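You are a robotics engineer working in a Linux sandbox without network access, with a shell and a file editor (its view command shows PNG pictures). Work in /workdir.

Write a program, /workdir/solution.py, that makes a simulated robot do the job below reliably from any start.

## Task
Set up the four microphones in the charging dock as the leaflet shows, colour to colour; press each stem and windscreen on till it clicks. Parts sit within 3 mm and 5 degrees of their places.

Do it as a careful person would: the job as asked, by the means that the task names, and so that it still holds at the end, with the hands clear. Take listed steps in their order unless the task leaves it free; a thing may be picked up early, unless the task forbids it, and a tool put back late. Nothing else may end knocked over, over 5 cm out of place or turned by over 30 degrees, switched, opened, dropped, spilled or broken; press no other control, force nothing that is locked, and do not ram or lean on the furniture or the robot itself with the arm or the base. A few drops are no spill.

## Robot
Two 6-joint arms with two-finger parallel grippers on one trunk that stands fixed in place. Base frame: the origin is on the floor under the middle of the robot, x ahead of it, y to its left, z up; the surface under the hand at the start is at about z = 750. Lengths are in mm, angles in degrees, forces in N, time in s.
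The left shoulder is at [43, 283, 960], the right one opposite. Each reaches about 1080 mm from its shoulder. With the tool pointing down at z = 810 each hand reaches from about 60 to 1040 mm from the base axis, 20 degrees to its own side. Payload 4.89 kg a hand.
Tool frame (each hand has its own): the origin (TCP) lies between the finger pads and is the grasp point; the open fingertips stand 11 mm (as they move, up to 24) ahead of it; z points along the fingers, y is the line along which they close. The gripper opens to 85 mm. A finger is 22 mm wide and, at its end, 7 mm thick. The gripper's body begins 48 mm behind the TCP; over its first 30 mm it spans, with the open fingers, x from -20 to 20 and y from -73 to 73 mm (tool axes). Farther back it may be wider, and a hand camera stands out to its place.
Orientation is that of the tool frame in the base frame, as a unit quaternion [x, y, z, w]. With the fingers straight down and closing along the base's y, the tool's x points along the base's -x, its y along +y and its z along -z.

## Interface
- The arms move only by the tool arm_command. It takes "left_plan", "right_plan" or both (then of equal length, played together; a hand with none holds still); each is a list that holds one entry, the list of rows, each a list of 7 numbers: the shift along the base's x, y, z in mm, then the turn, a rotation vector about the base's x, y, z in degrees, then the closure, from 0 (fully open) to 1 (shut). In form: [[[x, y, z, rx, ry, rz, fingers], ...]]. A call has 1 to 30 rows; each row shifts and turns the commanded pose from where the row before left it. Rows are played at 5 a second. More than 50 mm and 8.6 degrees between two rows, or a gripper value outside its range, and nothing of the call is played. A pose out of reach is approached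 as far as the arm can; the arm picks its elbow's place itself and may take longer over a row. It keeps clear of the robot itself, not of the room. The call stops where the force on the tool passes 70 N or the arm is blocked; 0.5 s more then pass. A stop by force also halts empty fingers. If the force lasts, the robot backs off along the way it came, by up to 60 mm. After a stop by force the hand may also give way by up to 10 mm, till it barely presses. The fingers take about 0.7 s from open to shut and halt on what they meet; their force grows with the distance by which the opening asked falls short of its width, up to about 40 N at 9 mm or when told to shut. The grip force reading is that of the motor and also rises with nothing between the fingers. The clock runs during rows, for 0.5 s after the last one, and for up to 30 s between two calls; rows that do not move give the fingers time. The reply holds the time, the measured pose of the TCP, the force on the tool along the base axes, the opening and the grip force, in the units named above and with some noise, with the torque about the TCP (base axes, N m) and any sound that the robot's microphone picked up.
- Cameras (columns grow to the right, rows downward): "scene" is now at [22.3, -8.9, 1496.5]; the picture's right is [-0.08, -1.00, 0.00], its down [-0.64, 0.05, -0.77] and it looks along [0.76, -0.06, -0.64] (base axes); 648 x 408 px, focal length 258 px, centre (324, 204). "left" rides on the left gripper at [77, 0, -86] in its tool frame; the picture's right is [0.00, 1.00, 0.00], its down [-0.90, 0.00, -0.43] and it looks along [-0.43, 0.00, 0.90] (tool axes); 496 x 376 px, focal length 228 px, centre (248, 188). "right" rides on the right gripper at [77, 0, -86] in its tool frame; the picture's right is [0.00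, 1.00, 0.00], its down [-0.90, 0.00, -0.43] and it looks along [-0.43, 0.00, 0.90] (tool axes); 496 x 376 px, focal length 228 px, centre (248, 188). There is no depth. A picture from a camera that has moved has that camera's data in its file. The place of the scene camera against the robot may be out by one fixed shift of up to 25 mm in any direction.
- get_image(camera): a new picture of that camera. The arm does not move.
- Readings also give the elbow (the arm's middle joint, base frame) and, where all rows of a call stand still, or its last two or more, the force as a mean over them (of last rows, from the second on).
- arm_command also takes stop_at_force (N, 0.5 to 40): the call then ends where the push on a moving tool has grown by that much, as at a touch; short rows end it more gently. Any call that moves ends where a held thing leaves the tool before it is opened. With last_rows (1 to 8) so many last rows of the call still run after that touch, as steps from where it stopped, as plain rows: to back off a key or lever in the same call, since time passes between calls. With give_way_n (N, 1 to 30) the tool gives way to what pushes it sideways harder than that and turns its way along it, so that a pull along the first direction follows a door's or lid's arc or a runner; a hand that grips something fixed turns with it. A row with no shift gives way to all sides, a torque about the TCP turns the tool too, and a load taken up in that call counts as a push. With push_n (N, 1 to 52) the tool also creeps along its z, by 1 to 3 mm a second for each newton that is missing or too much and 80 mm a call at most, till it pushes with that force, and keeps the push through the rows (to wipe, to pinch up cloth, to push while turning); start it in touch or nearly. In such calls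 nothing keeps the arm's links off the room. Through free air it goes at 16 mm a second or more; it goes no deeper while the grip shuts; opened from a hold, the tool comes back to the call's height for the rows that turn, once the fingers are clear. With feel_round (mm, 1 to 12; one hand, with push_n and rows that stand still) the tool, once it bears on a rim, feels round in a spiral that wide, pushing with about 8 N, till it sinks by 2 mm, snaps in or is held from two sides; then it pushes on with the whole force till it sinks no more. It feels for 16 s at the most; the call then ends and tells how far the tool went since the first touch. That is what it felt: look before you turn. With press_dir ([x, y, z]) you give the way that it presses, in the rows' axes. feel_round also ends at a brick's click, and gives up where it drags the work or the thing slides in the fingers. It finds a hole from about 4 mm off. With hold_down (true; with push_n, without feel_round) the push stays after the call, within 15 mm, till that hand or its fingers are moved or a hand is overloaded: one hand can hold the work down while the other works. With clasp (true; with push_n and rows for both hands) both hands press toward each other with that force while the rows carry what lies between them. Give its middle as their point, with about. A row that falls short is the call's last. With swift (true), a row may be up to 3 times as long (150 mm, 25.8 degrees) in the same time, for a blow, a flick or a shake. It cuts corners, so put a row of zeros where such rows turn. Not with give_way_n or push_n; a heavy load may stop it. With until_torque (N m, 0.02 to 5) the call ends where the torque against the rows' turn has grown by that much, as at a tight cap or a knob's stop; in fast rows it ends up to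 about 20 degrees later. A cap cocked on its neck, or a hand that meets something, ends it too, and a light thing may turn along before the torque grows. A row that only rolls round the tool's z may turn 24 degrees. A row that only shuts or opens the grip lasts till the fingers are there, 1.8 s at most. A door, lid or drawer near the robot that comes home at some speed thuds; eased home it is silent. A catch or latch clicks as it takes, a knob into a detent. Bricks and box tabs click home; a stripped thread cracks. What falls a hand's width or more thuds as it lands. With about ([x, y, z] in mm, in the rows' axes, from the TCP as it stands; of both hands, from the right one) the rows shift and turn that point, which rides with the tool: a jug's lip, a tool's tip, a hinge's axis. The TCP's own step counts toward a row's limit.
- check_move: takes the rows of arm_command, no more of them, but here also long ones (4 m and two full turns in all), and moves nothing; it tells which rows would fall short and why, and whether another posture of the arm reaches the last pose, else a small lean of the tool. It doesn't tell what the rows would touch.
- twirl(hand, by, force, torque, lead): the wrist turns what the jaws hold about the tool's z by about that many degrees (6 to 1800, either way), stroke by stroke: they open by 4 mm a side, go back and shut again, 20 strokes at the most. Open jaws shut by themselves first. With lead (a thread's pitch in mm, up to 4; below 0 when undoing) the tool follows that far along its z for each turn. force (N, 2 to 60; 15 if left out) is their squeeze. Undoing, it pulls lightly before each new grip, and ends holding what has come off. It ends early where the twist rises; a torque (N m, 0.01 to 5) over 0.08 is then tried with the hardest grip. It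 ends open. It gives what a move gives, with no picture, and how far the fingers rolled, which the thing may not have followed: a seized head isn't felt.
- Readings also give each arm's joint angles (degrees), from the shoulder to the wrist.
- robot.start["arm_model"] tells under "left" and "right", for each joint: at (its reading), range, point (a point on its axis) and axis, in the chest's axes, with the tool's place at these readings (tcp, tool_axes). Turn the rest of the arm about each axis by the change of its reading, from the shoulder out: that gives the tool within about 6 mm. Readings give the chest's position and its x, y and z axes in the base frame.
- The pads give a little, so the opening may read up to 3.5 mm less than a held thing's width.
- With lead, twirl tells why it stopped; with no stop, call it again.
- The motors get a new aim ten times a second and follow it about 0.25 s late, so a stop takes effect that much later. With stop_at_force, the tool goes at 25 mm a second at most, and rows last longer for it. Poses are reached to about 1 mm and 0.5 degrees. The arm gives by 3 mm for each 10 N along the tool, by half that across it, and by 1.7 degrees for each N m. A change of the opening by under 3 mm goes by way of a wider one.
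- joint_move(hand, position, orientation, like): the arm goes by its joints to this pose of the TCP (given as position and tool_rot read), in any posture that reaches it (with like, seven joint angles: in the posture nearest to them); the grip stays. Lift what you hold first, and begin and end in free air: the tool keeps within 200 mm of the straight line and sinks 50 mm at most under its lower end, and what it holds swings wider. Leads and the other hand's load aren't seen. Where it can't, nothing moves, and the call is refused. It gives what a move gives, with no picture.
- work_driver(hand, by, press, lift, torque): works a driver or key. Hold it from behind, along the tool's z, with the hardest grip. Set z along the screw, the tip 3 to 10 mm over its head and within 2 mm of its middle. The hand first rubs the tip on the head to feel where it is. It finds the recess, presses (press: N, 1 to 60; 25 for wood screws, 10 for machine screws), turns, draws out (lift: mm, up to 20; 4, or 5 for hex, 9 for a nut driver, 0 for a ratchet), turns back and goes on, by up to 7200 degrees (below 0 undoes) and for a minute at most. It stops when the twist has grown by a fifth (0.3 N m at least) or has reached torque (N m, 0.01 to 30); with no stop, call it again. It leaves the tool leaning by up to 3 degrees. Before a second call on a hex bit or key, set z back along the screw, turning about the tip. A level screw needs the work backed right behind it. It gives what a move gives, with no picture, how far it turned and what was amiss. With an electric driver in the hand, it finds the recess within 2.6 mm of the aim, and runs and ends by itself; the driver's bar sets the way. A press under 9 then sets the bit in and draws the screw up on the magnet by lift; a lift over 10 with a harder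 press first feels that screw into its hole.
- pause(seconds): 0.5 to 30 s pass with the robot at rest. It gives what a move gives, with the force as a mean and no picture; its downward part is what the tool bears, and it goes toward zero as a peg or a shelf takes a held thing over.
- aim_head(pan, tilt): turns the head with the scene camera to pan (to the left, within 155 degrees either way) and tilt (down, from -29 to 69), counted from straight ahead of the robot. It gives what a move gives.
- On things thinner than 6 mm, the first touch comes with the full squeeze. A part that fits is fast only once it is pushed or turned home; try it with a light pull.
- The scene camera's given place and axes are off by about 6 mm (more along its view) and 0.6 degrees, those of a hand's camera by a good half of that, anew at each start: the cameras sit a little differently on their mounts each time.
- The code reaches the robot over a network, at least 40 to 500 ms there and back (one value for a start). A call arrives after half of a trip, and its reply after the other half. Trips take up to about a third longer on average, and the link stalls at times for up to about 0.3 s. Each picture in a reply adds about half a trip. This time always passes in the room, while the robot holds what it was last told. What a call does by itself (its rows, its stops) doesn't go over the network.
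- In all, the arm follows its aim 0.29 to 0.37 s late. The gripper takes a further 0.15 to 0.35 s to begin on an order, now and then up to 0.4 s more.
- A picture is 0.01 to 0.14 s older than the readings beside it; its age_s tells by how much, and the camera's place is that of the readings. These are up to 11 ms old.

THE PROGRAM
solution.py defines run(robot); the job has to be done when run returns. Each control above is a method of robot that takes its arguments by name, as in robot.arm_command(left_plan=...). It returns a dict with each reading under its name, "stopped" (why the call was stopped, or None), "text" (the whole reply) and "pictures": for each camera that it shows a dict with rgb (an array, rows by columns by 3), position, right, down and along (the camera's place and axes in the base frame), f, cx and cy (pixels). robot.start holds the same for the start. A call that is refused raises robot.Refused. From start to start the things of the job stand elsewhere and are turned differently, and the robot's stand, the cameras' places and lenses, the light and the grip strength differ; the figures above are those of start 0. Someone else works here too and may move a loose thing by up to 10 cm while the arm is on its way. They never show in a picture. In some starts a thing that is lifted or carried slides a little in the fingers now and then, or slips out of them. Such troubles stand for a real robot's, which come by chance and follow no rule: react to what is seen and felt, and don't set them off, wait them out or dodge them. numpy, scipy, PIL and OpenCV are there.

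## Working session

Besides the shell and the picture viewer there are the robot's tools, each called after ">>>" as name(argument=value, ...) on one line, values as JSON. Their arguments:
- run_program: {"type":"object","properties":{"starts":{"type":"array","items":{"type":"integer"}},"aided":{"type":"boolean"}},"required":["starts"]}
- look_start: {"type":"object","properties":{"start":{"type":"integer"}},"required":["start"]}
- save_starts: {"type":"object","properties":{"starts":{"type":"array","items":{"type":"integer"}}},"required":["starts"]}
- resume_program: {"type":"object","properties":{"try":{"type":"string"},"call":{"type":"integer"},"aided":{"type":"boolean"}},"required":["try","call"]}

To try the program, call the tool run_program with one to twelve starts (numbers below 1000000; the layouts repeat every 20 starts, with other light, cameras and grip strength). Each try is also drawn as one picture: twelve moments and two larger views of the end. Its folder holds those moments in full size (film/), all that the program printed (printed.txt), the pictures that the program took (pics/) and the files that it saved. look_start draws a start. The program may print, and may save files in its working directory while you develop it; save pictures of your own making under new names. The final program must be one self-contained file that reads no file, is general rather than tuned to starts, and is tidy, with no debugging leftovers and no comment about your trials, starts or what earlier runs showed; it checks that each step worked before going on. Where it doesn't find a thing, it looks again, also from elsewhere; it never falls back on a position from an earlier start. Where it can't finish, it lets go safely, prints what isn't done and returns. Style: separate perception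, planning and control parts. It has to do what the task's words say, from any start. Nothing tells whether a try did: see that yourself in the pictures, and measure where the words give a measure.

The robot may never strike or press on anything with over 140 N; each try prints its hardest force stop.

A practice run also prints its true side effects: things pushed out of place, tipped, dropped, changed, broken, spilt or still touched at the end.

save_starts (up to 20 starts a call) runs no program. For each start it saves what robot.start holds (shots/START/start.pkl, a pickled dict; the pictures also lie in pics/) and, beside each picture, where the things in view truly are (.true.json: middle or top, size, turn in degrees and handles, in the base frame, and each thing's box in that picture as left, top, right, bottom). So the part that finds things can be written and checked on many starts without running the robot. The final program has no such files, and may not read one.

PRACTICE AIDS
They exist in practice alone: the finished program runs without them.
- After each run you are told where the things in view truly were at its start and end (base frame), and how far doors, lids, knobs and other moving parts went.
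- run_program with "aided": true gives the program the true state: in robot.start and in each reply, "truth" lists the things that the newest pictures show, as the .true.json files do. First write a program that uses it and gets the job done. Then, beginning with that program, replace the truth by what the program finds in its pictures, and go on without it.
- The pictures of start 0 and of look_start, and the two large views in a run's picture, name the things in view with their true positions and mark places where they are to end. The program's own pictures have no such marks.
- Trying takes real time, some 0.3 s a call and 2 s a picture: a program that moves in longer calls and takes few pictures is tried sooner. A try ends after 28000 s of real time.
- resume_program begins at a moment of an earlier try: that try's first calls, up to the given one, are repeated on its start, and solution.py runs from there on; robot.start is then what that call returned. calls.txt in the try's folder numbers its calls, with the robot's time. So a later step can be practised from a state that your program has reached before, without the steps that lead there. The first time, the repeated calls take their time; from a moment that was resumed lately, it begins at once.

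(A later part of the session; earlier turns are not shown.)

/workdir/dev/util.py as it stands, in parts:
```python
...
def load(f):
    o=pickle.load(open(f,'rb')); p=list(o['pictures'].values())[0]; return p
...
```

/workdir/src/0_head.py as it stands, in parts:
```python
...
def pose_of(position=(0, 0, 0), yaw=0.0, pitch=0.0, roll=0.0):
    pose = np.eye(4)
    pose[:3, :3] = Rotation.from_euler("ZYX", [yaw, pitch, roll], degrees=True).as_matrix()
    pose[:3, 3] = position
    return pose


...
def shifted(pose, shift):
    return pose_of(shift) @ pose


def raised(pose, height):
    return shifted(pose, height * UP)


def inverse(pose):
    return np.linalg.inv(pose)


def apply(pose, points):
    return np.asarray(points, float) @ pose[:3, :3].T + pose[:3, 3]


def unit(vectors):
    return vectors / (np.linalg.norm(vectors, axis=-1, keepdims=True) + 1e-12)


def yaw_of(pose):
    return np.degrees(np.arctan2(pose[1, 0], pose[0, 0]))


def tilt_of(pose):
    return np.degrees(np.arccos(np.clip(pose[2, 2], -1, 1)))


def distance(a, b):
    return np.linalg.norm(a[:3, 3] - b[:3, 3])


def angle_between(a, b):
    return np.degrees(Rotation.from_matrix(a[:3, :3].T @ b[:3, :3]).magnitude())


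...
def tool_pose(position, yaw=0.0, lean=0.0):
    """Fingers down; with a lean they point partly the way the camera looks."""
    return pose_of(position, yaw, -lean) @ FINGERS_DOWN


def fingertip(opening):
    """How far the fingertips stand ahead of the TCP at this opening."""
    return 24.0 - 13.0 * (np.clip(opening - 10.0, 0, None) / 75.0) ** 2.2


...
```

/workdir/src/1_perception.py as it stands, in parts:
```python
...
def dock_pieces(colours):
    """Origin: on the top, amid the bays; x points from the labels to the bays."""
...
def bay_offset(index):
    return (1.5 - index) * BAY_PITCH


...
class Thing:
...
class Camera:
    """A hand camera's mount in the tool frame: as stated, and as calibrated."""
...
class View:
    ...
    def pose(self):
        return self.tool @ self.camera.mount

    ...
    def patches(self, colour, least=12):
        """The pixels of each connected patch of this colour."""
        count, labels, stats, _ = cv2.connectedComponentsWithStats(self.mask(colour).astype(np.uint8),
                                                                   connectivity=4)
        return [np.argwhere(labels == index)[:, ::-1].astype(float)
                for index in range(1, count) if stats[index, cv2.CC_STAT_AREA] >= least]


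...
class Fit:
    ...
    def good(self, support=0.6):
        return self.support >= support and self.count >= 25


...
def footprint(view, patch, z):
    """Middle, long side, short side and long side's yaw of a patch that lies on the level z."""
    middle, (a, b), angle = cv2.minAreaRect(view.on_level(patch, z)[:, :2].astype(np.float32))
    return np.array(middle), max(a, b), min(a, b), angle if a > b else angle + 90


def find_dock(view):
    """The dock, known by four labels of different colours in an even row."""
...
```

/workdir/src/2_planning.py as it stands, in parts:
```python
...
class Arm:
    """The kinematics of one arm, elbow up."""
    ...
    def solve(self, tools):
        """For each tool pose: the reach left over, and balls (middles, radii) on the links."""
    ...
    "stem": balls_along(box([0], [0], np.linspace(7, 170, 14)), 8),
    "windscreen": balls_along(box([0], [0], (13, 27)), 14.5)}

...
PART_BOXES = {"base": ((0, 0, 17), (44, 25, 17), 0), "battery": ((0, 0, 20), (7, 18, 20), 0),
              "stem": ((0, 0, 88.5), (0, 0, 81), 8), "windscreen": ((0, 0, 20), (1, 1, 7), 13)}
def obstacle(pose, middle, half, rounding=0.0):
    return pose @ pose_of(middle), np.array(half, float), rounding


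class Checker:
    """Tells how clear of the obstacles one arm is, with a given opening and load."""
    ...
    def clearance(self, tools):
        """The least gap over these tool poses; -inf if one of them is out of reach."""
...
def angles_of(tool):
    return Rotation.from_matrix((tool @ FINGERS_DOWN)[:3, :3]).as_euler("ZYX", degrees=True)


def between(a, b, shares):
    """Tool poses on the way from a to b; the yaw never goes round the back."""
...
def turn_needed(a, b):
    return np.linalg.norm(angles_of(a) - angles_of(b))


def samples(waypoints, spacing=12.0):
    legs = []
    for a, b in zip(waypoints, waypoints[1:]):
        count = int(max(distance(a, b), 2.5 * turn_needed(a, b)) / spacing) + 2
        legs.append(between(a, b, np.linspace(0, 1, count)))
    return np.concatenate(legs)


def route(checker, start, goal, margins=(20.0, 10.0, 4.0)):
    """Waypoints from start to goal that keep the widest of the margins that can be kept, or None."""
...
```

```bash
cd /workdir; cat >> src/2_planning.py <<'EOF'

class Scene:
    """What is known of the table: the dock, the parts, and what stands round them."""

    def __init__(self):
        self.dock, self.colours = None, ()
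        self.parts, self.fixtures = [], []

    @property
    def table(self):
        return TABLE_Z if self.dock is None else self.dock.pose[2, 3] - DOCK_HEIGHT

    def part(self, kind, colour):
        return next((part for part in self.parts if (part.kind, part.colour) == (kind, colour)), None)

    def seat(self, kind, colour):
        """The pose in which a part belongs, on what is already there."""
        if kind == "base":
            return self.dock.pose @ pose_of((0, bay_offset(self.colours.index(colour)), -BAY_DEPTH))
        offset = {"battery": (SLOT_X, 0, BASE_HEIGHT - SLOT_DEPTH),
                  "stem": (SOCKET_X, 0, BASE_HEIGHT - PLUG_LENGTH), "windscreen": (0, 0, COLLAR_TOP)}[kind]
        return self.carrier(kind, colour).pose @ pose_of(offset)

    def carrier(self, kind, colour):
        """The thing that a part goes in or on."""
        return self.dock if kind == "base" else self.part("stem" if kind == "windscreen" else "base", colour)

    def obstacles(self, without=(), surveyed=True):
        ground = pose_of((0, 0, self.table))
        boxes = [obstacle(ground, (1300, 0, -50), (950, 1200, 50)),
                 obstacle(ground, (260, 0, 0), (50, 1000, 185), 15)]         # the backs of chairs
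        if not surveyed:
            boxes.append(obstacle(ground, (900, 0, 0), (330, 1000, 205)))
        if self.dock is not None:
            leaflet = self.dock.pose @ pose_of((188, 0, -DOCK_HEIGHT), pitch=30)
            boxes += [obstacle(self.dock.pose, (-5.5, 0, -11), (62, 148, 11)),
                      obstacle(leaflet, (0, 0, 150), (0, 215, 152), 10)]
        boxes += [obstacle(part.pose, *PART_BOXES[part.kind]) for part in self.parts if part not in without]
        return boxes + self.fixtures


@dataclass(frozen=True)
class Handling:
    """How one kind of part is held and put in."""
    hold: float         # the height on the part at which the pads bear
    beyond: float       # how far the fingertips reach past that
    width: float
    opening: float      # of the fingers on their way to it and back
    lift: float         # how far it is raised before it is carried
    depth: float        # how far it goes into its seat
    round: bool = False


HANDLING = {"base": Handling(25, 9, 50, 62, 50, BAY_DEPTH),
            "battery": Handling(34, 5, 36, 44, 55, SLOT_DEPTH),
            "stem": Handling(165, 10, 11.2, 30, 50, PLUG_LENGTH, round=True),
            "windscreen": Handling(19, 11, 28, 40, 55, STEM_LENGTH - COLLAR_TOP, round=True)}
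HOVER = 14.0            # over the rim of the seat, while the last picture is taken


def grip_on(kind, yaw, lean):
    """The tool's pose in the frame of the part that it grips."""
    how = HANDLING[kind]
    return tool_pose((0, 0, how.hold), yaw, lean) @ pose_of((0, 0, how.beyond - fingertip(how.width)))


@dataclass
class Grasp:
    hand: str
    lean: float
    pick_yaw: float     # of the tool on the part, as the part stands
    place_yaw: float    # of the tool in the frame of the seat
    merit: float


def column(tool, height):
    return [raised(tool, z) for z in np.linspace(0, height, 5)]


def choose_grasp(scene, arms, part, seat):
    """The hand, lean and yaws that reach both the part and its seat best."""
    how = HANDLING[part.kind]
    obstacles = scene.obstacles(without=[part])
    best = None
    for hand, lean in itertools.product(HANDS, range(0, 41, 5)):
        if best is not None and 6.0 - 0.15 * lean < best.merit:
            continue
        checker = Checker(arms[hand], obstacles, how.opening)

        def merit(pose, yaw, height):
            tools = np.array(column(pose @ grip_on(part.kind, yaw, lean), height))
            gap = checker.clearance(tools)
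            if gap < 0.5:
                return -np.inf
            spare = checker.arm.solve(tools)[0].min()
            return 0.25 * min(gap, 6) + 0.05 * min(spare, 30) - 0.003 * abs(angles_of(tools[0])[0])

        yaws = range(-180, 180, 15) if how.round else (0, 180)
        picks = {yaw: merit(part.pose, yaw, how.lift) for yaw in yaws}
        places = {yaw: merit(seat, yaw, how.depth + HOVER) for yaw in yaws}
        pairs = itertools.product(yaws, yaws) if how.round else zip(yaws, yaws)
        pick, place = max(pairs, key=lambda pair: picks[pair[0]] + places[pair[1]])
        total = picks[pick] + places[place] - 0.15 * lean
        if np.isfinite(total) and (best is None or total > best.merit):
            best = Grasp(hand, lean, pick, place, total)
    return best


def viewpoint(checker, camera, target, yaw, lean, ranges):
    """A tool pose that shows the target just above the fingers, or None."""
    sight = unit(np.array([0.0, -0.15, 1.0]))
    for extra, reach in itertools.product((0, 10, 20, 30), ranges):
        tool = tool_pose((0, 0, 0), yaw, lean + extra)
        tool = shifted(tool, target - apply(tool @ camera.mount, reach * sight))
        if checker.clearance([tool]) > 12:
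            return tool
    return None

EOF
cat > src/3_control.py <<'EOF'

# =============================================================== control

ROW_SHIFT, ROW_TURN, ROWS_PER_CALL = 40.0, 7.5, 30
FULL_OPENING = 85.0


class Trouble(Exception):
    """A step did not work."""


class Hand:
    """One arm with its gripper and camera."""

    def __init__(self, robot, name):
        self.robot, self.name = robot, name
        self.arm = Arm(name, robot.start)
        self.closure = 0.0
        self.sounds = []
        self.read(robot.start)
        self.camera = Camera(robot.start["pictures"][name], self.pose)

    def read(self, reply):
        self.pose = pose_of(reply[f"{self.name}_position"])
        self.pose[:3, :3] = Rotation.from_quat(reply[f"{self.name}_tool_rot"]).as_matrix()
        self.opening = reply[f"{self.name}_grip_width"]
        self.force = np.array(reply[f"{self.name}_force"])
        self.stopped = reply["stopped"]

    def play(self, rows, **options):
        """Play rows of shift and turn; False if they were cut short."""
        rows = [[*map(float, row), float(self.closure)] for row in rows]
        for first in range(0, len(rows), ROWS_PER_CALL):
            plan = {f"{self.name}_plan": [rows[first:first + ROWS_PER_CALL]]}
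            self.read(self.robot.arm_command(**plan, **options))
            if self.stopped:
                return False
        return True

    def follow(self, waypoints, pace=1.0, rest=1, **options):
        """Go through the waypoints, easing off at each."""
        tools = [self.pose]
        for goal in waypoints:
            start = tools[-1]
            count = max(distance(start, goal) / ROW_SHIFT, turn_needed(start, goal) / ROW_TURN) / pace
            steps = np.ones(max(1, int(np.ceil(count - 0.5))))
            if count > 0.5:
                steps = np.concatenate([[0.4], steps, [0.4]])
            tools += list(between(start, goal, np.cumsum(steps) / steps.sum()))
        rows = [[*(b - a)[:3, 3], *Rotation.from_matrix(b[:3, :3] @ a[:3, :3].T).as_rotvec(degrees=True)]
                for a, b in zip(tools, tools[1:])]
        return self.play(rows + [np.zeros(6)] * rest, **options)

    def shift(self, shift, step=ROW_SHIFT, rest=0, **options):
        count = max(1, int(np.ceil(np.linalg.norm(shift) / step)))
        return self.play([[*np.divide(shift, count), 0, 0, 0]] * count + [np.zeros(6)] * rest, **options)

    def trim(self, point, goal, tolerance=0.35, tries=5):
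        """Bring a point of the tool frame over the goal; the joints stick a little, so it takes tries."""
        for _ in range(tries):
            error = goal - apply(self.pose, point)
            if np.linalg.norm(error[:2]) < tolerance and abs(error[2]) < 1.2:
                break
            if not self.shift(0.8 * error, rest=1):
                break

    def aim_fingers(self, opening):
        """Set the opening that the next rows ask for."""
        self.closure = float(np.clip(1 - opening / FULL_OPENING, 0, 1))

    def move_fingers(self, opening):
        self.aim_fingers(opening)
        self.play([np.zeros(6)] * 3)

    def look(self):
        picture = self.robot.get_image(camera=self.name)["pictures"][self.name]
        view = View(picture, self.camera, self.opening)
        self.pose = view.tool
        return view

EOF
cat > src/4_job.py <<'EOF'

# =================================================================== job

class Job:
    def __init__(self, robot):
        self.hands = {name: Hand(robot, name) for name in HANDS}
        self.arms = {name: hand.arm for name, hand in self.hands.items()}
        self.scene = Scene()
        self.surveyed = False

    def checker(self, hand, load=None, without=()):
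        obstacles = self.scene.obstacles(without, self.surveyed)
        return Checker(hand.arm, obstacles, max(hand.opening, FULL_OPENING * (1 - hand.closure)), load)

    def go(self, hand, goal, load=None, without=(), pace=1.0):
        way = route(self.checker(hand, load, without), hand.pose, goal)
        if way is None:
            raise Trouble(f"no clear way for the {hand.name} hand")
        if not hand.follow(way, pace, rest=2) or distance(hand.pose, goal) > 8:
            raise Trouble(f"the {hand.name} hand was held up: {hand.stopped}")

    def park(self, hand):
        goal = tool_pose((480, hand.arm.side * 480, self.scene.table + 340))
        if distance(hand.pose, goal) > 20:
            self.go(hand, goal)

    def use(self, name):
        self.park(self.hands[HANDS[1 - HANDS.index(name)]])
        return self.hands[name]

    def look_at(self, hand, target, yaw, lean, ranges):
        tool = viewpoint(self.checker(hand), hand.camera, np.array(target), yaw, lean, ranges)
        if tool is None:
            return []
        self.go(hand, tool)
        return [hand.look()]

    def calibrate(self, hand, views):
        dock = self.scene.dock
        s = hand.arm.side
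        for yaw, lean in ((0, 0), (-80 * s, 20), (60 * s, -10), (0, 35), (-30*s, -15)):
            views += self.look_at(hand, apply(dock.pose, (-30, 40 * s, 0)), yaw, lean, (310, 340, 380, 430))
        result = fit(dock, views, doubt=(30, 30, 15, 0.05, 0.05, 10), reaches=(12,) + WIDE, calibrate=True)
        dock.pose = result.pose
        return views

    def standing(self, kind, colour, views):
        scene = self.scene
        foot = scene.table + TRAY_HEIGHT + (2 if kind == "stem" else 0)
        level = {"base": BASE_HEIGHT, "stem": 31, "windscreen": 20}[kind]
        best = None
        for view in views:
            for patch in view.patches(colour):
                middle, long, short, yaw = footprint(view, patch, foot + level)
                if kind == "base" and not (70 < long < 105 and 35 < short < 65): continue
                if kind == "stem" and not (8 < short < 24 and long < 70): continue
                if kind == "windscreen" and not (18 < short < 40 and long < 70): continue
                if np.linalg.norm(middle - scene.dock.pose[:2, 3]) > 450: continue
                for turn in ((yaw, yaw + 180) if kind == "base" else (0,)):
                    thing = Thing(kind, colour, pose_of([*middle, foot], turn))
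                    result = fit(thing, views, doubt=(30, 30, 0.5, 0.1, 0.1, 20 if kind == "base" else 0.01), reaches=WIDE)
                    if result.good(0.5) and (best is None or result.support > best[0]):
                        best = result.support, thing.at(result.pose)
        if best is None:
            raise Trouble(f"no {colour} {kind}")
        print(best[1], round(best[0], 2), best[1].pose[:3, 3].round(1))
        return best[1]

    def survey(self):
        scene = self.scene
        right = self.use("right")
        self.go(right, tool_pose((650, -80, 1100)))
        view = right.look()
        scene.dock, scene.colours = find_dock(view)
        views = self.calibrate(right, [view])
        views = self.look_at(right, apply(scene.dock.pose, (0, -235, 30)), 0, 0, (300, 340))
        scene.parts += [self.standing("base", colour, views) for colour in COLOURS]
        left = self.use("left")
        self.calibrate(left, [])
        views = self.look_at(left, apply(scene.dock.pose, (0, 240, 20)), -90, 0, (310, 340, 380))
        views += self.look_at(left, apply(scene.dock.pose, (0, 260, 20)), 0, 0, (310, 340, 380))
        scene.parts += [self.standing(kind, colour, views) for kind in ("stem", "windscreen") for colour in COLOURS]
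        stems = np.array(sorted((p.pose[:2, 3] for p in scene.parts if p.kind == "stem"), key=lambda p: p[0]))
        along = stems[-1] - stems[0]
        tray = pose_of([*stems.mean(0), scene.table + TRAY_HEIGHT], np.degrees(np.arctan2(along[1], along[0])))
        scene.fixtures += [obstacle(tray, (0, 47, -10), (145, 62, 10)), obstacle(tray, (0, 0, 8), (145, 14, 9)), obstacle(tray, (0, 87, 4), (145, 22, 4))]
        for index, colour in enumerate(scene.colours[::-1]):
            thing = Thing("battery", colour, tray @ pose_of(((index - 1.5) * TRAY_PITCH, 87, 0)))
            result = fit(thing, views, scene.parts, doubt=(2, 2, 0.3, 0.1, 0.1, 1))
            print(thing, thing.pose[:3, 3].round(1), result.pose[:3, 3].round(1), result.support)
            scene.parts.append(thing)
        self.surveyed = True

    def mount(self, kind, colour):
        scene, how = self.scene, HANDLING[kind]
        part = scene.part(kind, colour)
        grasp = choose_grasp(scene, self.arms, part, scene.seat(kind, colour))
        print('=====', part, grasp)
        hand = self.use(grasp.hand)
        grip = grip_on(kind, grasp.pick_yaw, grasp.lean)
        hand.aim_fingers(how.opening)
        self.go(hand, raised(part.pose @ grip, 42))
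        view = hand.look()
        result = fit(part, [view], scene.parts, doubt=(3, 3, 0.3, 0.3 if kind == 'stem' else 0.1, 0.3 if kind == 'stem' else 0.1, 0.01 if how.round else 3))
        part.pose = result.pose
        goal = part.pose @ grip
        hand.follow([raised(goal, 22)])
        hand.trim((0, 0, 0), raised(goal, 22)[:3, 3], 0.5)
        hand.shift((0, 0, goal[2, 3] - hand.pose[2, 3]), step=5, rest=1, stop_at_force=8)
        held = inverse(hand.pose) @ part.pose
        hand.move_fingers(0)
        hand.shift((0, 0, 18), step=6)
        hand.shift((0, 0, how.lift - 18), step=20)
        seat = scene.seat(kind, colour)
        spin = pose_of(yaw=grasp.place_yaw - grasp.pick_yaw)
        self.go(hand, raised(seat @ spin @ inverse(held), how.depth + HOVER), (kind, held), [part], pace=0.7)
        view = hand.look()
        part.pose = view.tool @ held
        frame = view.tool @ pose_of((0, 0, 12))
        result = fit(part, [view], scene.parts, doubt=(1.5, 1, 1.5, 0.5, 1.5, 0.01 if how.round else 0.5), frame=frame)
        part.pose = result.pose
        print('in hand change', (inverse(view.tool) @ part.pose - held)[:3, 3].round(2), angle_between(inverse(view.tool) @ part.pose, held).round(2))
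        held = inverse(view.tool) @ part.pose
        carrier = scene.carrier(kind, colour)
        result = fit(carrier, [view], scene.parts, doubt=(2, 2, 0.2, 0.1, 0.1, 0.01 if carrier.kind == 'stem' else 0.1 if kind == 'base' else 2))
        carrier.pose = result.pose
        seat = scene.seat(kind, colour)
        entry = raised(seat @ spin, how.depth + 3)
        hand.follow([entry @ inverse(held)])
        hand.trim(held[:3, 3], entry[:3, 3])
        print('entry error', (apply(hand.pose, held[:3, 3]) - entry[:3, 3]).round(2))
        hand.shift((0, 0, -how.depth - 6), step=3, rest=2, stop_at_force=6)
        print('seat error', (apply(hand.pose, held[:3, 3]) - seat[:3, 3]).round(2))
        if how.round:
            for _ in range(5):
                hand.shift((0, 0, -1.5), rest=3)
                print('seat error', (apply(hand.pose, held[:3, 3]) - seat[:3, 3]).round(2))
        hand.look()
        hand.move_fingers(how.opening)
        hand.shift((0, 0, 42), step=15, rest=1)
        part.pose = seat
        view = hand.look()
        result = fit(part, [view], scene.parts, doubt=(3, 3, 3, 0.3, 0.3, 0.01 if how.round else 3))
        print('final', (result.pose - seat)[:3, 3].round(2))
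        part.pose = raised(result.pose, seat[2, 3] - result.pose[2, 3])


def run(robot):
    job = Job(robot)
    job.survey()
    for kind in PIECES:
        for colour in job.scene.colours[::-1]:
            job.mount(kind, colour)
    for hand in job.hands.values():
        job.park(hand)
EOF
cat > dev/debug.py <<'EOF'


# ---- development wrapper ----
import pickle as _pk, time as _tm
_run, _fit, _View = run, fit, View
_N = {'pic': 0, 'fit': 0, 'truth': None, 'call': 0}
class _Spy:
    def __init__(s, r): s.r = r; s.start = r.start; s.Refused = r.Refused
    def __getattr__(s, name):
        f = getattr(s.r, name)
        def g(**kw):
            o = f(**kw); _N['call'] += 1
            if o.get('truth'): _N['truth'] = o['truth']
            if name == 'get_image':
                _N['pic'] += 1; o['pictures'][kw['camera']]['n'] = _N['call']
                return o
            h = 'left' if 'left_plan' in kw else 'right'
            h = kw.get('hand', h)
            rows = np.array(kw.get(h + '_plan', [[[0] * 7]])[0])
            extra = [l for l in o['text'].split('\n') if not l.startswith(('time', 'left_', 'right_', 'chest', 'head', 'left joints', 'right joints'))]
            print(f"   [{_N['call']}] t{o.get('time')} {h[0]} {len(rows)}r d{rows[:, :3].sum(0).round(1)}", {k: v for k, v in kw.items() if 'plan' not in k} or '',
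                  'at', o.get(h + '_position'), 'F', o.get(h + '_force'), 'w', o.get(h + '_grip_width'), o.get(h + '_grasp_force'), ('STOP ' + o['stopped']) if o['stopped'] else '', extra or '',
                  [k for k in o if 'sound' in k or 'heard' in k] or '')
            return o
        return g
class View(_View):
    def __init__(s, picture, camera, opening):
        super().__init__(picture, camera, opening)
        s.n = picture.get('n', 0); s.raw = picture['rgb']
        _pk.dump(dict(picture=picture, stated=camera.stated, mount=camera.mount, opening=opening, truth=_N['truth']), open(f'v{s.n:03d}.pkl', 'wb'))
def _near(thing, pose):
    if not _N['truth'] or thing.kind == 'dock': return ''
    c = apply(pose, PART_BOXES[thing.kind][0])
    T = [t for t in _N['truth'] if thing.kind in t['name']]
    if not T: return ''
    t = min(T, key=lambda t: np.linalg.norm(c - t['centre']))
    return f"truth {t['centre']} yaw {t['yaw']} tilt {t['tilt']} err {(c - t['centre']).round(1)}"
def fit(thing, views, others=(), **kw):
    r = _fit(thing, views, others, **kw)
    if r.support > 0.45 or len(others):
        print(f"   fit {thing} v{[v.n for v in views]} s{r.support:.2f} n{r.count} at {r.pose[:3, 3].round(1)} yaw {yaw_of(r.pose):.1f} tilt {tilt_of(r.pose):.1f} moved {(r.pose - thing.pose)[:3, 3].round(1)}", _near(thing, r.pose))
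    if kw.get('calibrate'):
        d = inverse(views[0].camera.stated) @ views[0].camera.mount
        print('   mount', d[:3, 3].round(2), Rotation.from_matrix(d[:3, :3]).as_rotvec(degrees=True).round(2), 'in tool', views[0].camera.mount[:3, 3].round(2))
    if len(others) or kw.get('calibrate'):
        _pk.dump(dict(kind=thing.kind, colour=thing.colour, start=thing.pose, pose=r.pose, views=[v.n for v in views], mount=views[0].camera.mount, kw=kw,
                  others=[(o.kind, o.colour, o.pose) for o in others if o.pieces is not thing.pieces]), open(f"f{views[-1].n:03d}_{thing.kind}_{thing.colour}.pkl", 'wb'))
    return r
def run(robot):
    t = _tm.process_time()
    try:
        _run(_Spy(robot))
    finally:
        print('cpu', round(_tm.process_time() - t, 1))
EOF
cat > build.sh <<'EOF'
#!/bin/bash
cd /workdir; cat src/[0-9]_*.py > dev/lib.py
if [ "$1" = final ]; then cp dev/lib.py solution.py; else cat dev/lib.py dev/debug.py $1 > solution.py; fi
python3 -m py_compile solution.py
EOF
chmod +x build.sh; ./build.sh
cat > dev/t_plan.py <<'EOF'
import sys,pickle,json,time,glob; sys.path.insert(0,'dev')
from lib import *
def world(i):
    st=pickle.load(open(f'shots/{i}/start.pkl','rb')); th={}
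    for f in glob.glob(f'shots/{i}/pics/*.true.json'):
        for t in json.load(open(f))['things']: th[(t['name'],tuple(t['centre']))]=t
    sc=Scene(); sc.colours=['red','blue','green','yellow']
    d={1:(806,-185),10:(756,-185),12:(806,-35),14:(806,-135),17:(806,115)}.get(i,(806,-85))
    sc.dock=Thing('dock',None,pose_of([*d,772]),dock_pieces(sc.colours))
    for kind,cols in dict(base='blue yellow red green',battery='yellow green blue red',stem='green red yellow blue',windscreen='yellow green blue red').items():
        L=[th[k] for k in sorted(th) if kind in k[0]]
        for c,t in zip(cols.split(),L): sc.parts.append(Thing(kind,c,pose_of([*t['centre'][:2],t['foot_top_z'][0]],t['yaw']+90)))
        if kind=='stem':
            tray=pose_of([*np.mean([t['centre'][:2] for t in L],0),770],L[0]['yaw']+90)
            sc.fixtures += [obstacle(tray, (0, 47, -10), (145, 62, 10)), obstacle(tray, (0, 0, 8), (145, 14, 9)), obstacle(tray, (0, 87, 4), (145, 22, 4))]
    return st,sc
if __name__=='__main__':
  for i in map(int,sys.argv[1:]):
    st,sc=world(i); arms={h:Arm(h,st) for h in HANDS}; t=time.time(); print(i)
    for kind in PIECES:
        out=[]; how=HANDLING[kind]
        for c in sc.colours[::-1]:
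            p=sc.part(kind,c); seat=sc.seat(kind,c); g=choose_grasp(sc,arms,p,seat)
            if g:
                grip=grip_on(kind,g.pick_yaw,g.lean); ch=Checker(arms[g.hand],sc.obstacles([p]),how.width,(kind,inverse(grip)))
                a=raised(p.pose@grip,how.lift); b=raised(seat@grip_on(kind,g.place_yaw,g.lean),how.depth+HOVER)
                w=route(ch,a,b)
                out.append(f"{c[0]}:{g.hand[0]}{g.lean} {angles_of(a)[0]:.0f}>{angles_of(b)[0]:.0f} m{g.merit:.1f} "+(f"w{len(w)} c{ch.clearance(samples([a]+w)):.0f}" if w else 'NOWAY'))
            else: out.append(c[0]+':NONE')
            p.pose=seat
        print('  ',kind[:4],' | '.join(out))
    print('   t',round(time.time()-t,1))
EOF
python3 dev/t_plan.py 0 1 3 5 10 12 14 17
```

```text
0
   base y:r0 93>0 m5.7 w2 c13 | g:r0 93>0 m5.7 w2 c11 | b:r0 93>0 m5.7 w2 c13 | r:r0 93>0 m5.7 w2 c13
   batt y:r0 6>0 m4.6 w2 c8 | g:r10 6>0 m2.4 w3 c11 | b:l5 6>0 m3.6 w2 c11 | r:l0 6>0 m4.5 w2 c9
   stem y:r20 36>0 m2.8 w2 c13 | g:r0 6>0 m6.0 w1 c13 | b:l10 -9>0 m4.0 w2 c13 | r:l0 6>0 m6.0 w1 c13
   wind y:r0 -69>0 m5.8 w2 c12 | g:r0 -69>0 m5.0 w2 c12 | b:l5 -69>-30 m4.6 w2 c12 | r:l0 -69>0 m5.6 w2 c12
   t 3.8
1
   base y:r0 91>0 m5.7 w1 c13 | g:r0 91>0 m5.7 w2 c13 | b:r0 91>0 m5.7 w2 c11 | r:r0 91>0 m5.7 w2 c13
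   batt y:r0 -7>0 m4.6 w2 c11 | g:r0 -7>0 m4.4 w2 c10 | b:NONE | r:l10 -7>0 m2.3 w3 c12
   stem y:r10 8>0 m4.5 w2 c13 | g:r0 -7>0 m6.0 w1 c13 | b:r20 23>0 m2.4 w2 c13 | r:r0 -7>0 m6.0 w1 c13
   wind y:r0 68>0 m5.8 w2 c12 | g:r0 68>0 m5.8 w2 c10 | b:r5 68>0 m4.5 w2 c8 | r:l15 -67>0 m2.6 w2 c12
   t 5.1
3
   base y:r0 89>0 m5.7 w2 c13 | g:r0 89>0 m5.7 w2 c12 | b:r0 89>0 m5.7 w2 c13 | r:r0 89>0 m5.7 w2 c12
   batt y:r0 1>0 m4.1 w2 c9 | g:NONE | b:l5 1>0 m3.5 w2 c11 | r:l5 1>0 m3.6 w2 c9
   stem y:r25 16>0 m2.2 w2 c13 | g:r0 1>0 m6.0 w1 c13 | b:l15 -14>0 m3.2 w2 c13 | r:l0 1>0 m6.0 w1 c13
   wind y:r0 -74>0 m5.8 w2 c12 | g:r10 76>0 m4.3 w2 c12 | b:l5 -74>-30 m4.6 w2 c12 | r:l10 -74>0 m3.9 w2 c11
   t 4.3
5
   base y:r0 94>0 m5.7 w2 c13 | g:r0 94>0 m5.7 w2 c11 | b:r0 94>0 m5.7 w2 c11 | r:r0 94>0 m5.7 w2 c13
   batt y:r0 -1>0 m3.9 w2 c9 | g:NONE | b:l5 -1>0 m3.5 w2 c11 | r:l5 -1>0 m3.4 w2 c11
   stem y:r25 14>0 m2.2 w2 c13 | g:r0 -1>0 m6.0 w1 c13 | b:l15 -16>0 m3.1 w2 c13 | r:l0 -1>0 m6.0 w1 c13
   wind y:r0 74>0 m5.8 w2 c12 | g:r10 74>0 m4.3 w2 c12 | b:l5 74>-30 m4.6 w2 c12 | r:l10 -76>0 m3.6 w2 c12
   t 4.4
10
   base y:r0 92>0 m5.7 w2 c13 | g:r0 92>0 m5.7 w2 c12 | b:r0 92>0 m5.7 w2 c12 | r:r0 92>0 m5.7 w2 c11
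   batt y:r0 2>0 m4.5 w2 c8 | g:r0 2>0 m4.5 w2 c10 | b:r0 2>0 m4.0 w2 c9 | r:l0 2>0 m4.5 w3 c10
   stem y:r0 2>0 m6.0 w2 c13 | g:r0 2>0 m6.0 w1 c13 | b:l10 -28>-15 m4.2 w2 c13 | r:r0 2>0 m6.0 w1 c13
   wind y:r0 -73>0 m5.8 w2 c12 | g:r0 -73>0 m5.8 w2 c12 | b:r0 -73>0 m5.8 w2 c12 | r:l0 -73>0 m5.5 w2 c12
   t 4.0
12
   base y:r0 94>0 m5.7 w2 c13 | g:r0 94>0 m5.7 w2 c11 | b:r0 94>0 m5.7 w2 c12 | r:r0 94>0 m5.5 w2 c13
   batt y:r10 3>0 m2.2 w2 c12 | g:l5 3>0 m2.7 w2 c10 | b:l0 3>0 m4.5 w3 c8 | r:l0 3>0 m4.2 w3 c10
   stem y:l15 3>-30 m3.2 w2 c13 | g:r5 3>0 m5.2 w1 c13 | b:l15 3>0 m3.7 w2 c13 | r:l0 3>0 m6.0 w1 c13
   wind y:r0 -72>0 m5.5 w2 c12 | g:l10 -72>-15 m4.2 w2 c12 | b:l0 -72>0 m5.4 w2 c12 | r:l0 -72>0 m5.0 w2 c12
   t 3.6
14
   base y:r0 89>0 m5.7 w2 c13 | g:r0 89>0 m5.7 w2 c12 | b:r0 89>0 m5.7 w2 c13 | r:r0 89>0 m5.7 w2 c11
   batt y:r0 2>0 m4.5 w2 c9 | g:r0 2>0 m3.7 w2 c9 | b:l10 2>0 m2.2 w2 c12 | r:l5 2>0 m3.6 w3 c11
   stem y:r15 17>0 m3.7 w2 c13 | g:r0 2>0 m6.0 w1 c13 | b:l15 -13>0 m3.5 w2 c13 | r:r0 2>0 m5.9 w1 c13
   wind y:r0 -73>0 m5.8 w2 c12 | g:r0 -73>0 m5.8 w2 c12 | b:l10 -73>-30 m3.7 w2 c12 | r:l5 -73>0 m4.6 w2 c12
   t 4.1
17
   base y:l0 94>0 m5.7 w2 c13 | g:r0 94>0 m4.9 w2 c11 | b:l0 94>0 m5.7 w2 c12 | r:NONE
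   batt y:l0 0>0 m4.5 w2 c10 | g:l0 0>0 m4.5 w2 c10 | b:l0 0>0 m4.5 w3 c10 | r:l0 0>0 m4.3 w3 c2
   stem y:l0 0>0 m6.0 w2 c11 | g:l0 0>0 m6.0 w1 c13 | b:l5 0>0 m4.6 w2 c13 | r:l0 0>0 m6.0 w1 c13
   wind y:l0 -75>0 m5.5 w2 c12 | g:l0 -75>0 m5.8 w2 c10 | b:l0 -75>0 m5.8 w2 c12 | r:l0 -75>0 m5.8 w2 c12
   t 2.1
```

```bash
cd /workdir; ls; wc -l src/*.py dev/*.py; cat src/0_head.py
```

```text
__pycache__
build.sh
dev
pics
runs
shots
solution.py
src
start0
   115 src/0_head.py
   384 src/1_perception.py
   289 src/2_planning.py
    80 src/3_control.py
   155 src/4_job.py
    35 dev/base.py
    88 dev/core0.py
    54 dev/debug.py
  1023 dev/lib.py
    34 dev/m_base.py
    24 dev/m_dock.py
    19 dev/m_small.py
    36 dev/m_small2.py
    14 dev/sheet.py
    11 dev/t_kin.py
    32 dev/t_plan.py
    19 dev/tri.py
    22 dev/util.py
  2434 total
"""Set up four table microphones in their charging dock.

The leaflet's order is kept: bases, battery packs, stems, windscreens.
Lengths are in mm, angles in degrees, forces in N.  A pose is a 4 x 4 matrix
in the robot's base frame unless it is said to be in another one.
"""
import itertools
from dataclasses import dataclass, field

import cv2
import numpy as np
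from scipy.ndimage import gaussian_filter1d, map_coordinates
from scipy.spatial import ConvexHull
from scipy.spatial.transform import Rotation

HANDS = ("left", "right")
COLOURS = ("red", "blue", "green", "yellow")
UP = np.array([0.0, 0.0, 1.0])

# Sizes of the kit.
TABLE_Z = 750.0         # a first guess, measured anew on the dock
DOCK_HEIGHT = 22.0
BAY_PITCH = 73.0
BAY_DEPTH = 10.0
LABEL_X = -56.5         # the colour labels lie in front of the bays
BASE_HEIGHT = 34.0
SOCKET_X = -4.0
SLOT_X = 30.0
SLOT_DEPTH = 28.0
PLUG_LENGTH = 15.0
COLLAR_TOP = 151.0
STEM_LENGTH = 177.0
TRAY_HEIGHT = 20.0
TRAY_PITCH = 78.0
TRAY_ROWS = {"stem": 0.0, "windscreen": 41.0, "battery": 87.0}


# ============================================================== geometry

def pose_of(position=(0, 0, 0), yaw=0.0, pitch=0.0, roll=0.0):
    pose = np.eye(4)
    pose[:3, :3] = Rotation.from_euler("ZYX", [yaw, pitch, roll], degrees=True).as_matrix()
    pose[:3, 3] = position
    return pose


def twist_of(shift, turn):
    """The pose that a shift and a rotation vector (radians) lead to."""
    pose = pose_of(shift)
    pose[:3, :3] = Rotation.from_rotvec(turn).as_matrix()
    return pose


def shifted(pose, shift):
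    return pose_of(shift) @ pose


def raised(pose, height):
    return shifted(pose, height * UP)


def inverse(pose):
    return np.linalg.inv(pose)


def apply(pose, points):
    return np.asarray(points, float) @ pose[:3, :3].T + pose[:3, 3]


def unit(vectors):
    return vectors / (np.linalg.norm(vectors, axis=-1, keepdims=True) + 1e-12)


def yaw_of(pose):
    return np.degrees(np.arctan2(pose[1, 0], pose[0, 0]))


def tilt_of(pose):
    return np.degrees(np.arccos(np.clip(pose[2, 2], -1, 1)))


def distance(a, b):
    return np.linalg.norm(a[:3, 3] - b[:3, 3])


def angle_between(a, b):
    return np.degrees(Rotation.from_matrix(a[:3, :3].T @ b[:3, :3]).magnitude())


FINGERS_DOWN = np.diag([-1.0, 1.0, -1.0, 1.0])


def tool_pose(position, yaw=0.0, lean=0.0):
    """Fingers down; with a lean they point partly the way the camera looks."""
    return pose_of(position, yaw, -lean) @ FINGERS_DOWN


def fingertip(opening):
    """How far the fingertips stand ahead of the TCP at this opening."""
    return 24.0 - 13.0 * (np.clip(opening - 10.0, 0, None) / 75.0) ** 2.2


def box(xs, ys, zs):
    return np.array(list(itertools.product(xs, ys, zs)), float)


def disc(x, y, z, radius, corners=24):
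    angle = np.arange(corners) * 2 * np.pi / corners
    return np.column_stack([x + radius * np.cos(angle), y + radius * np.sin(angle),
                            np.full(corners, float(z))])


def lathe(*profile):
    return np.vstack([disc(0, 0, z, radius) for radius, z in profile])
```

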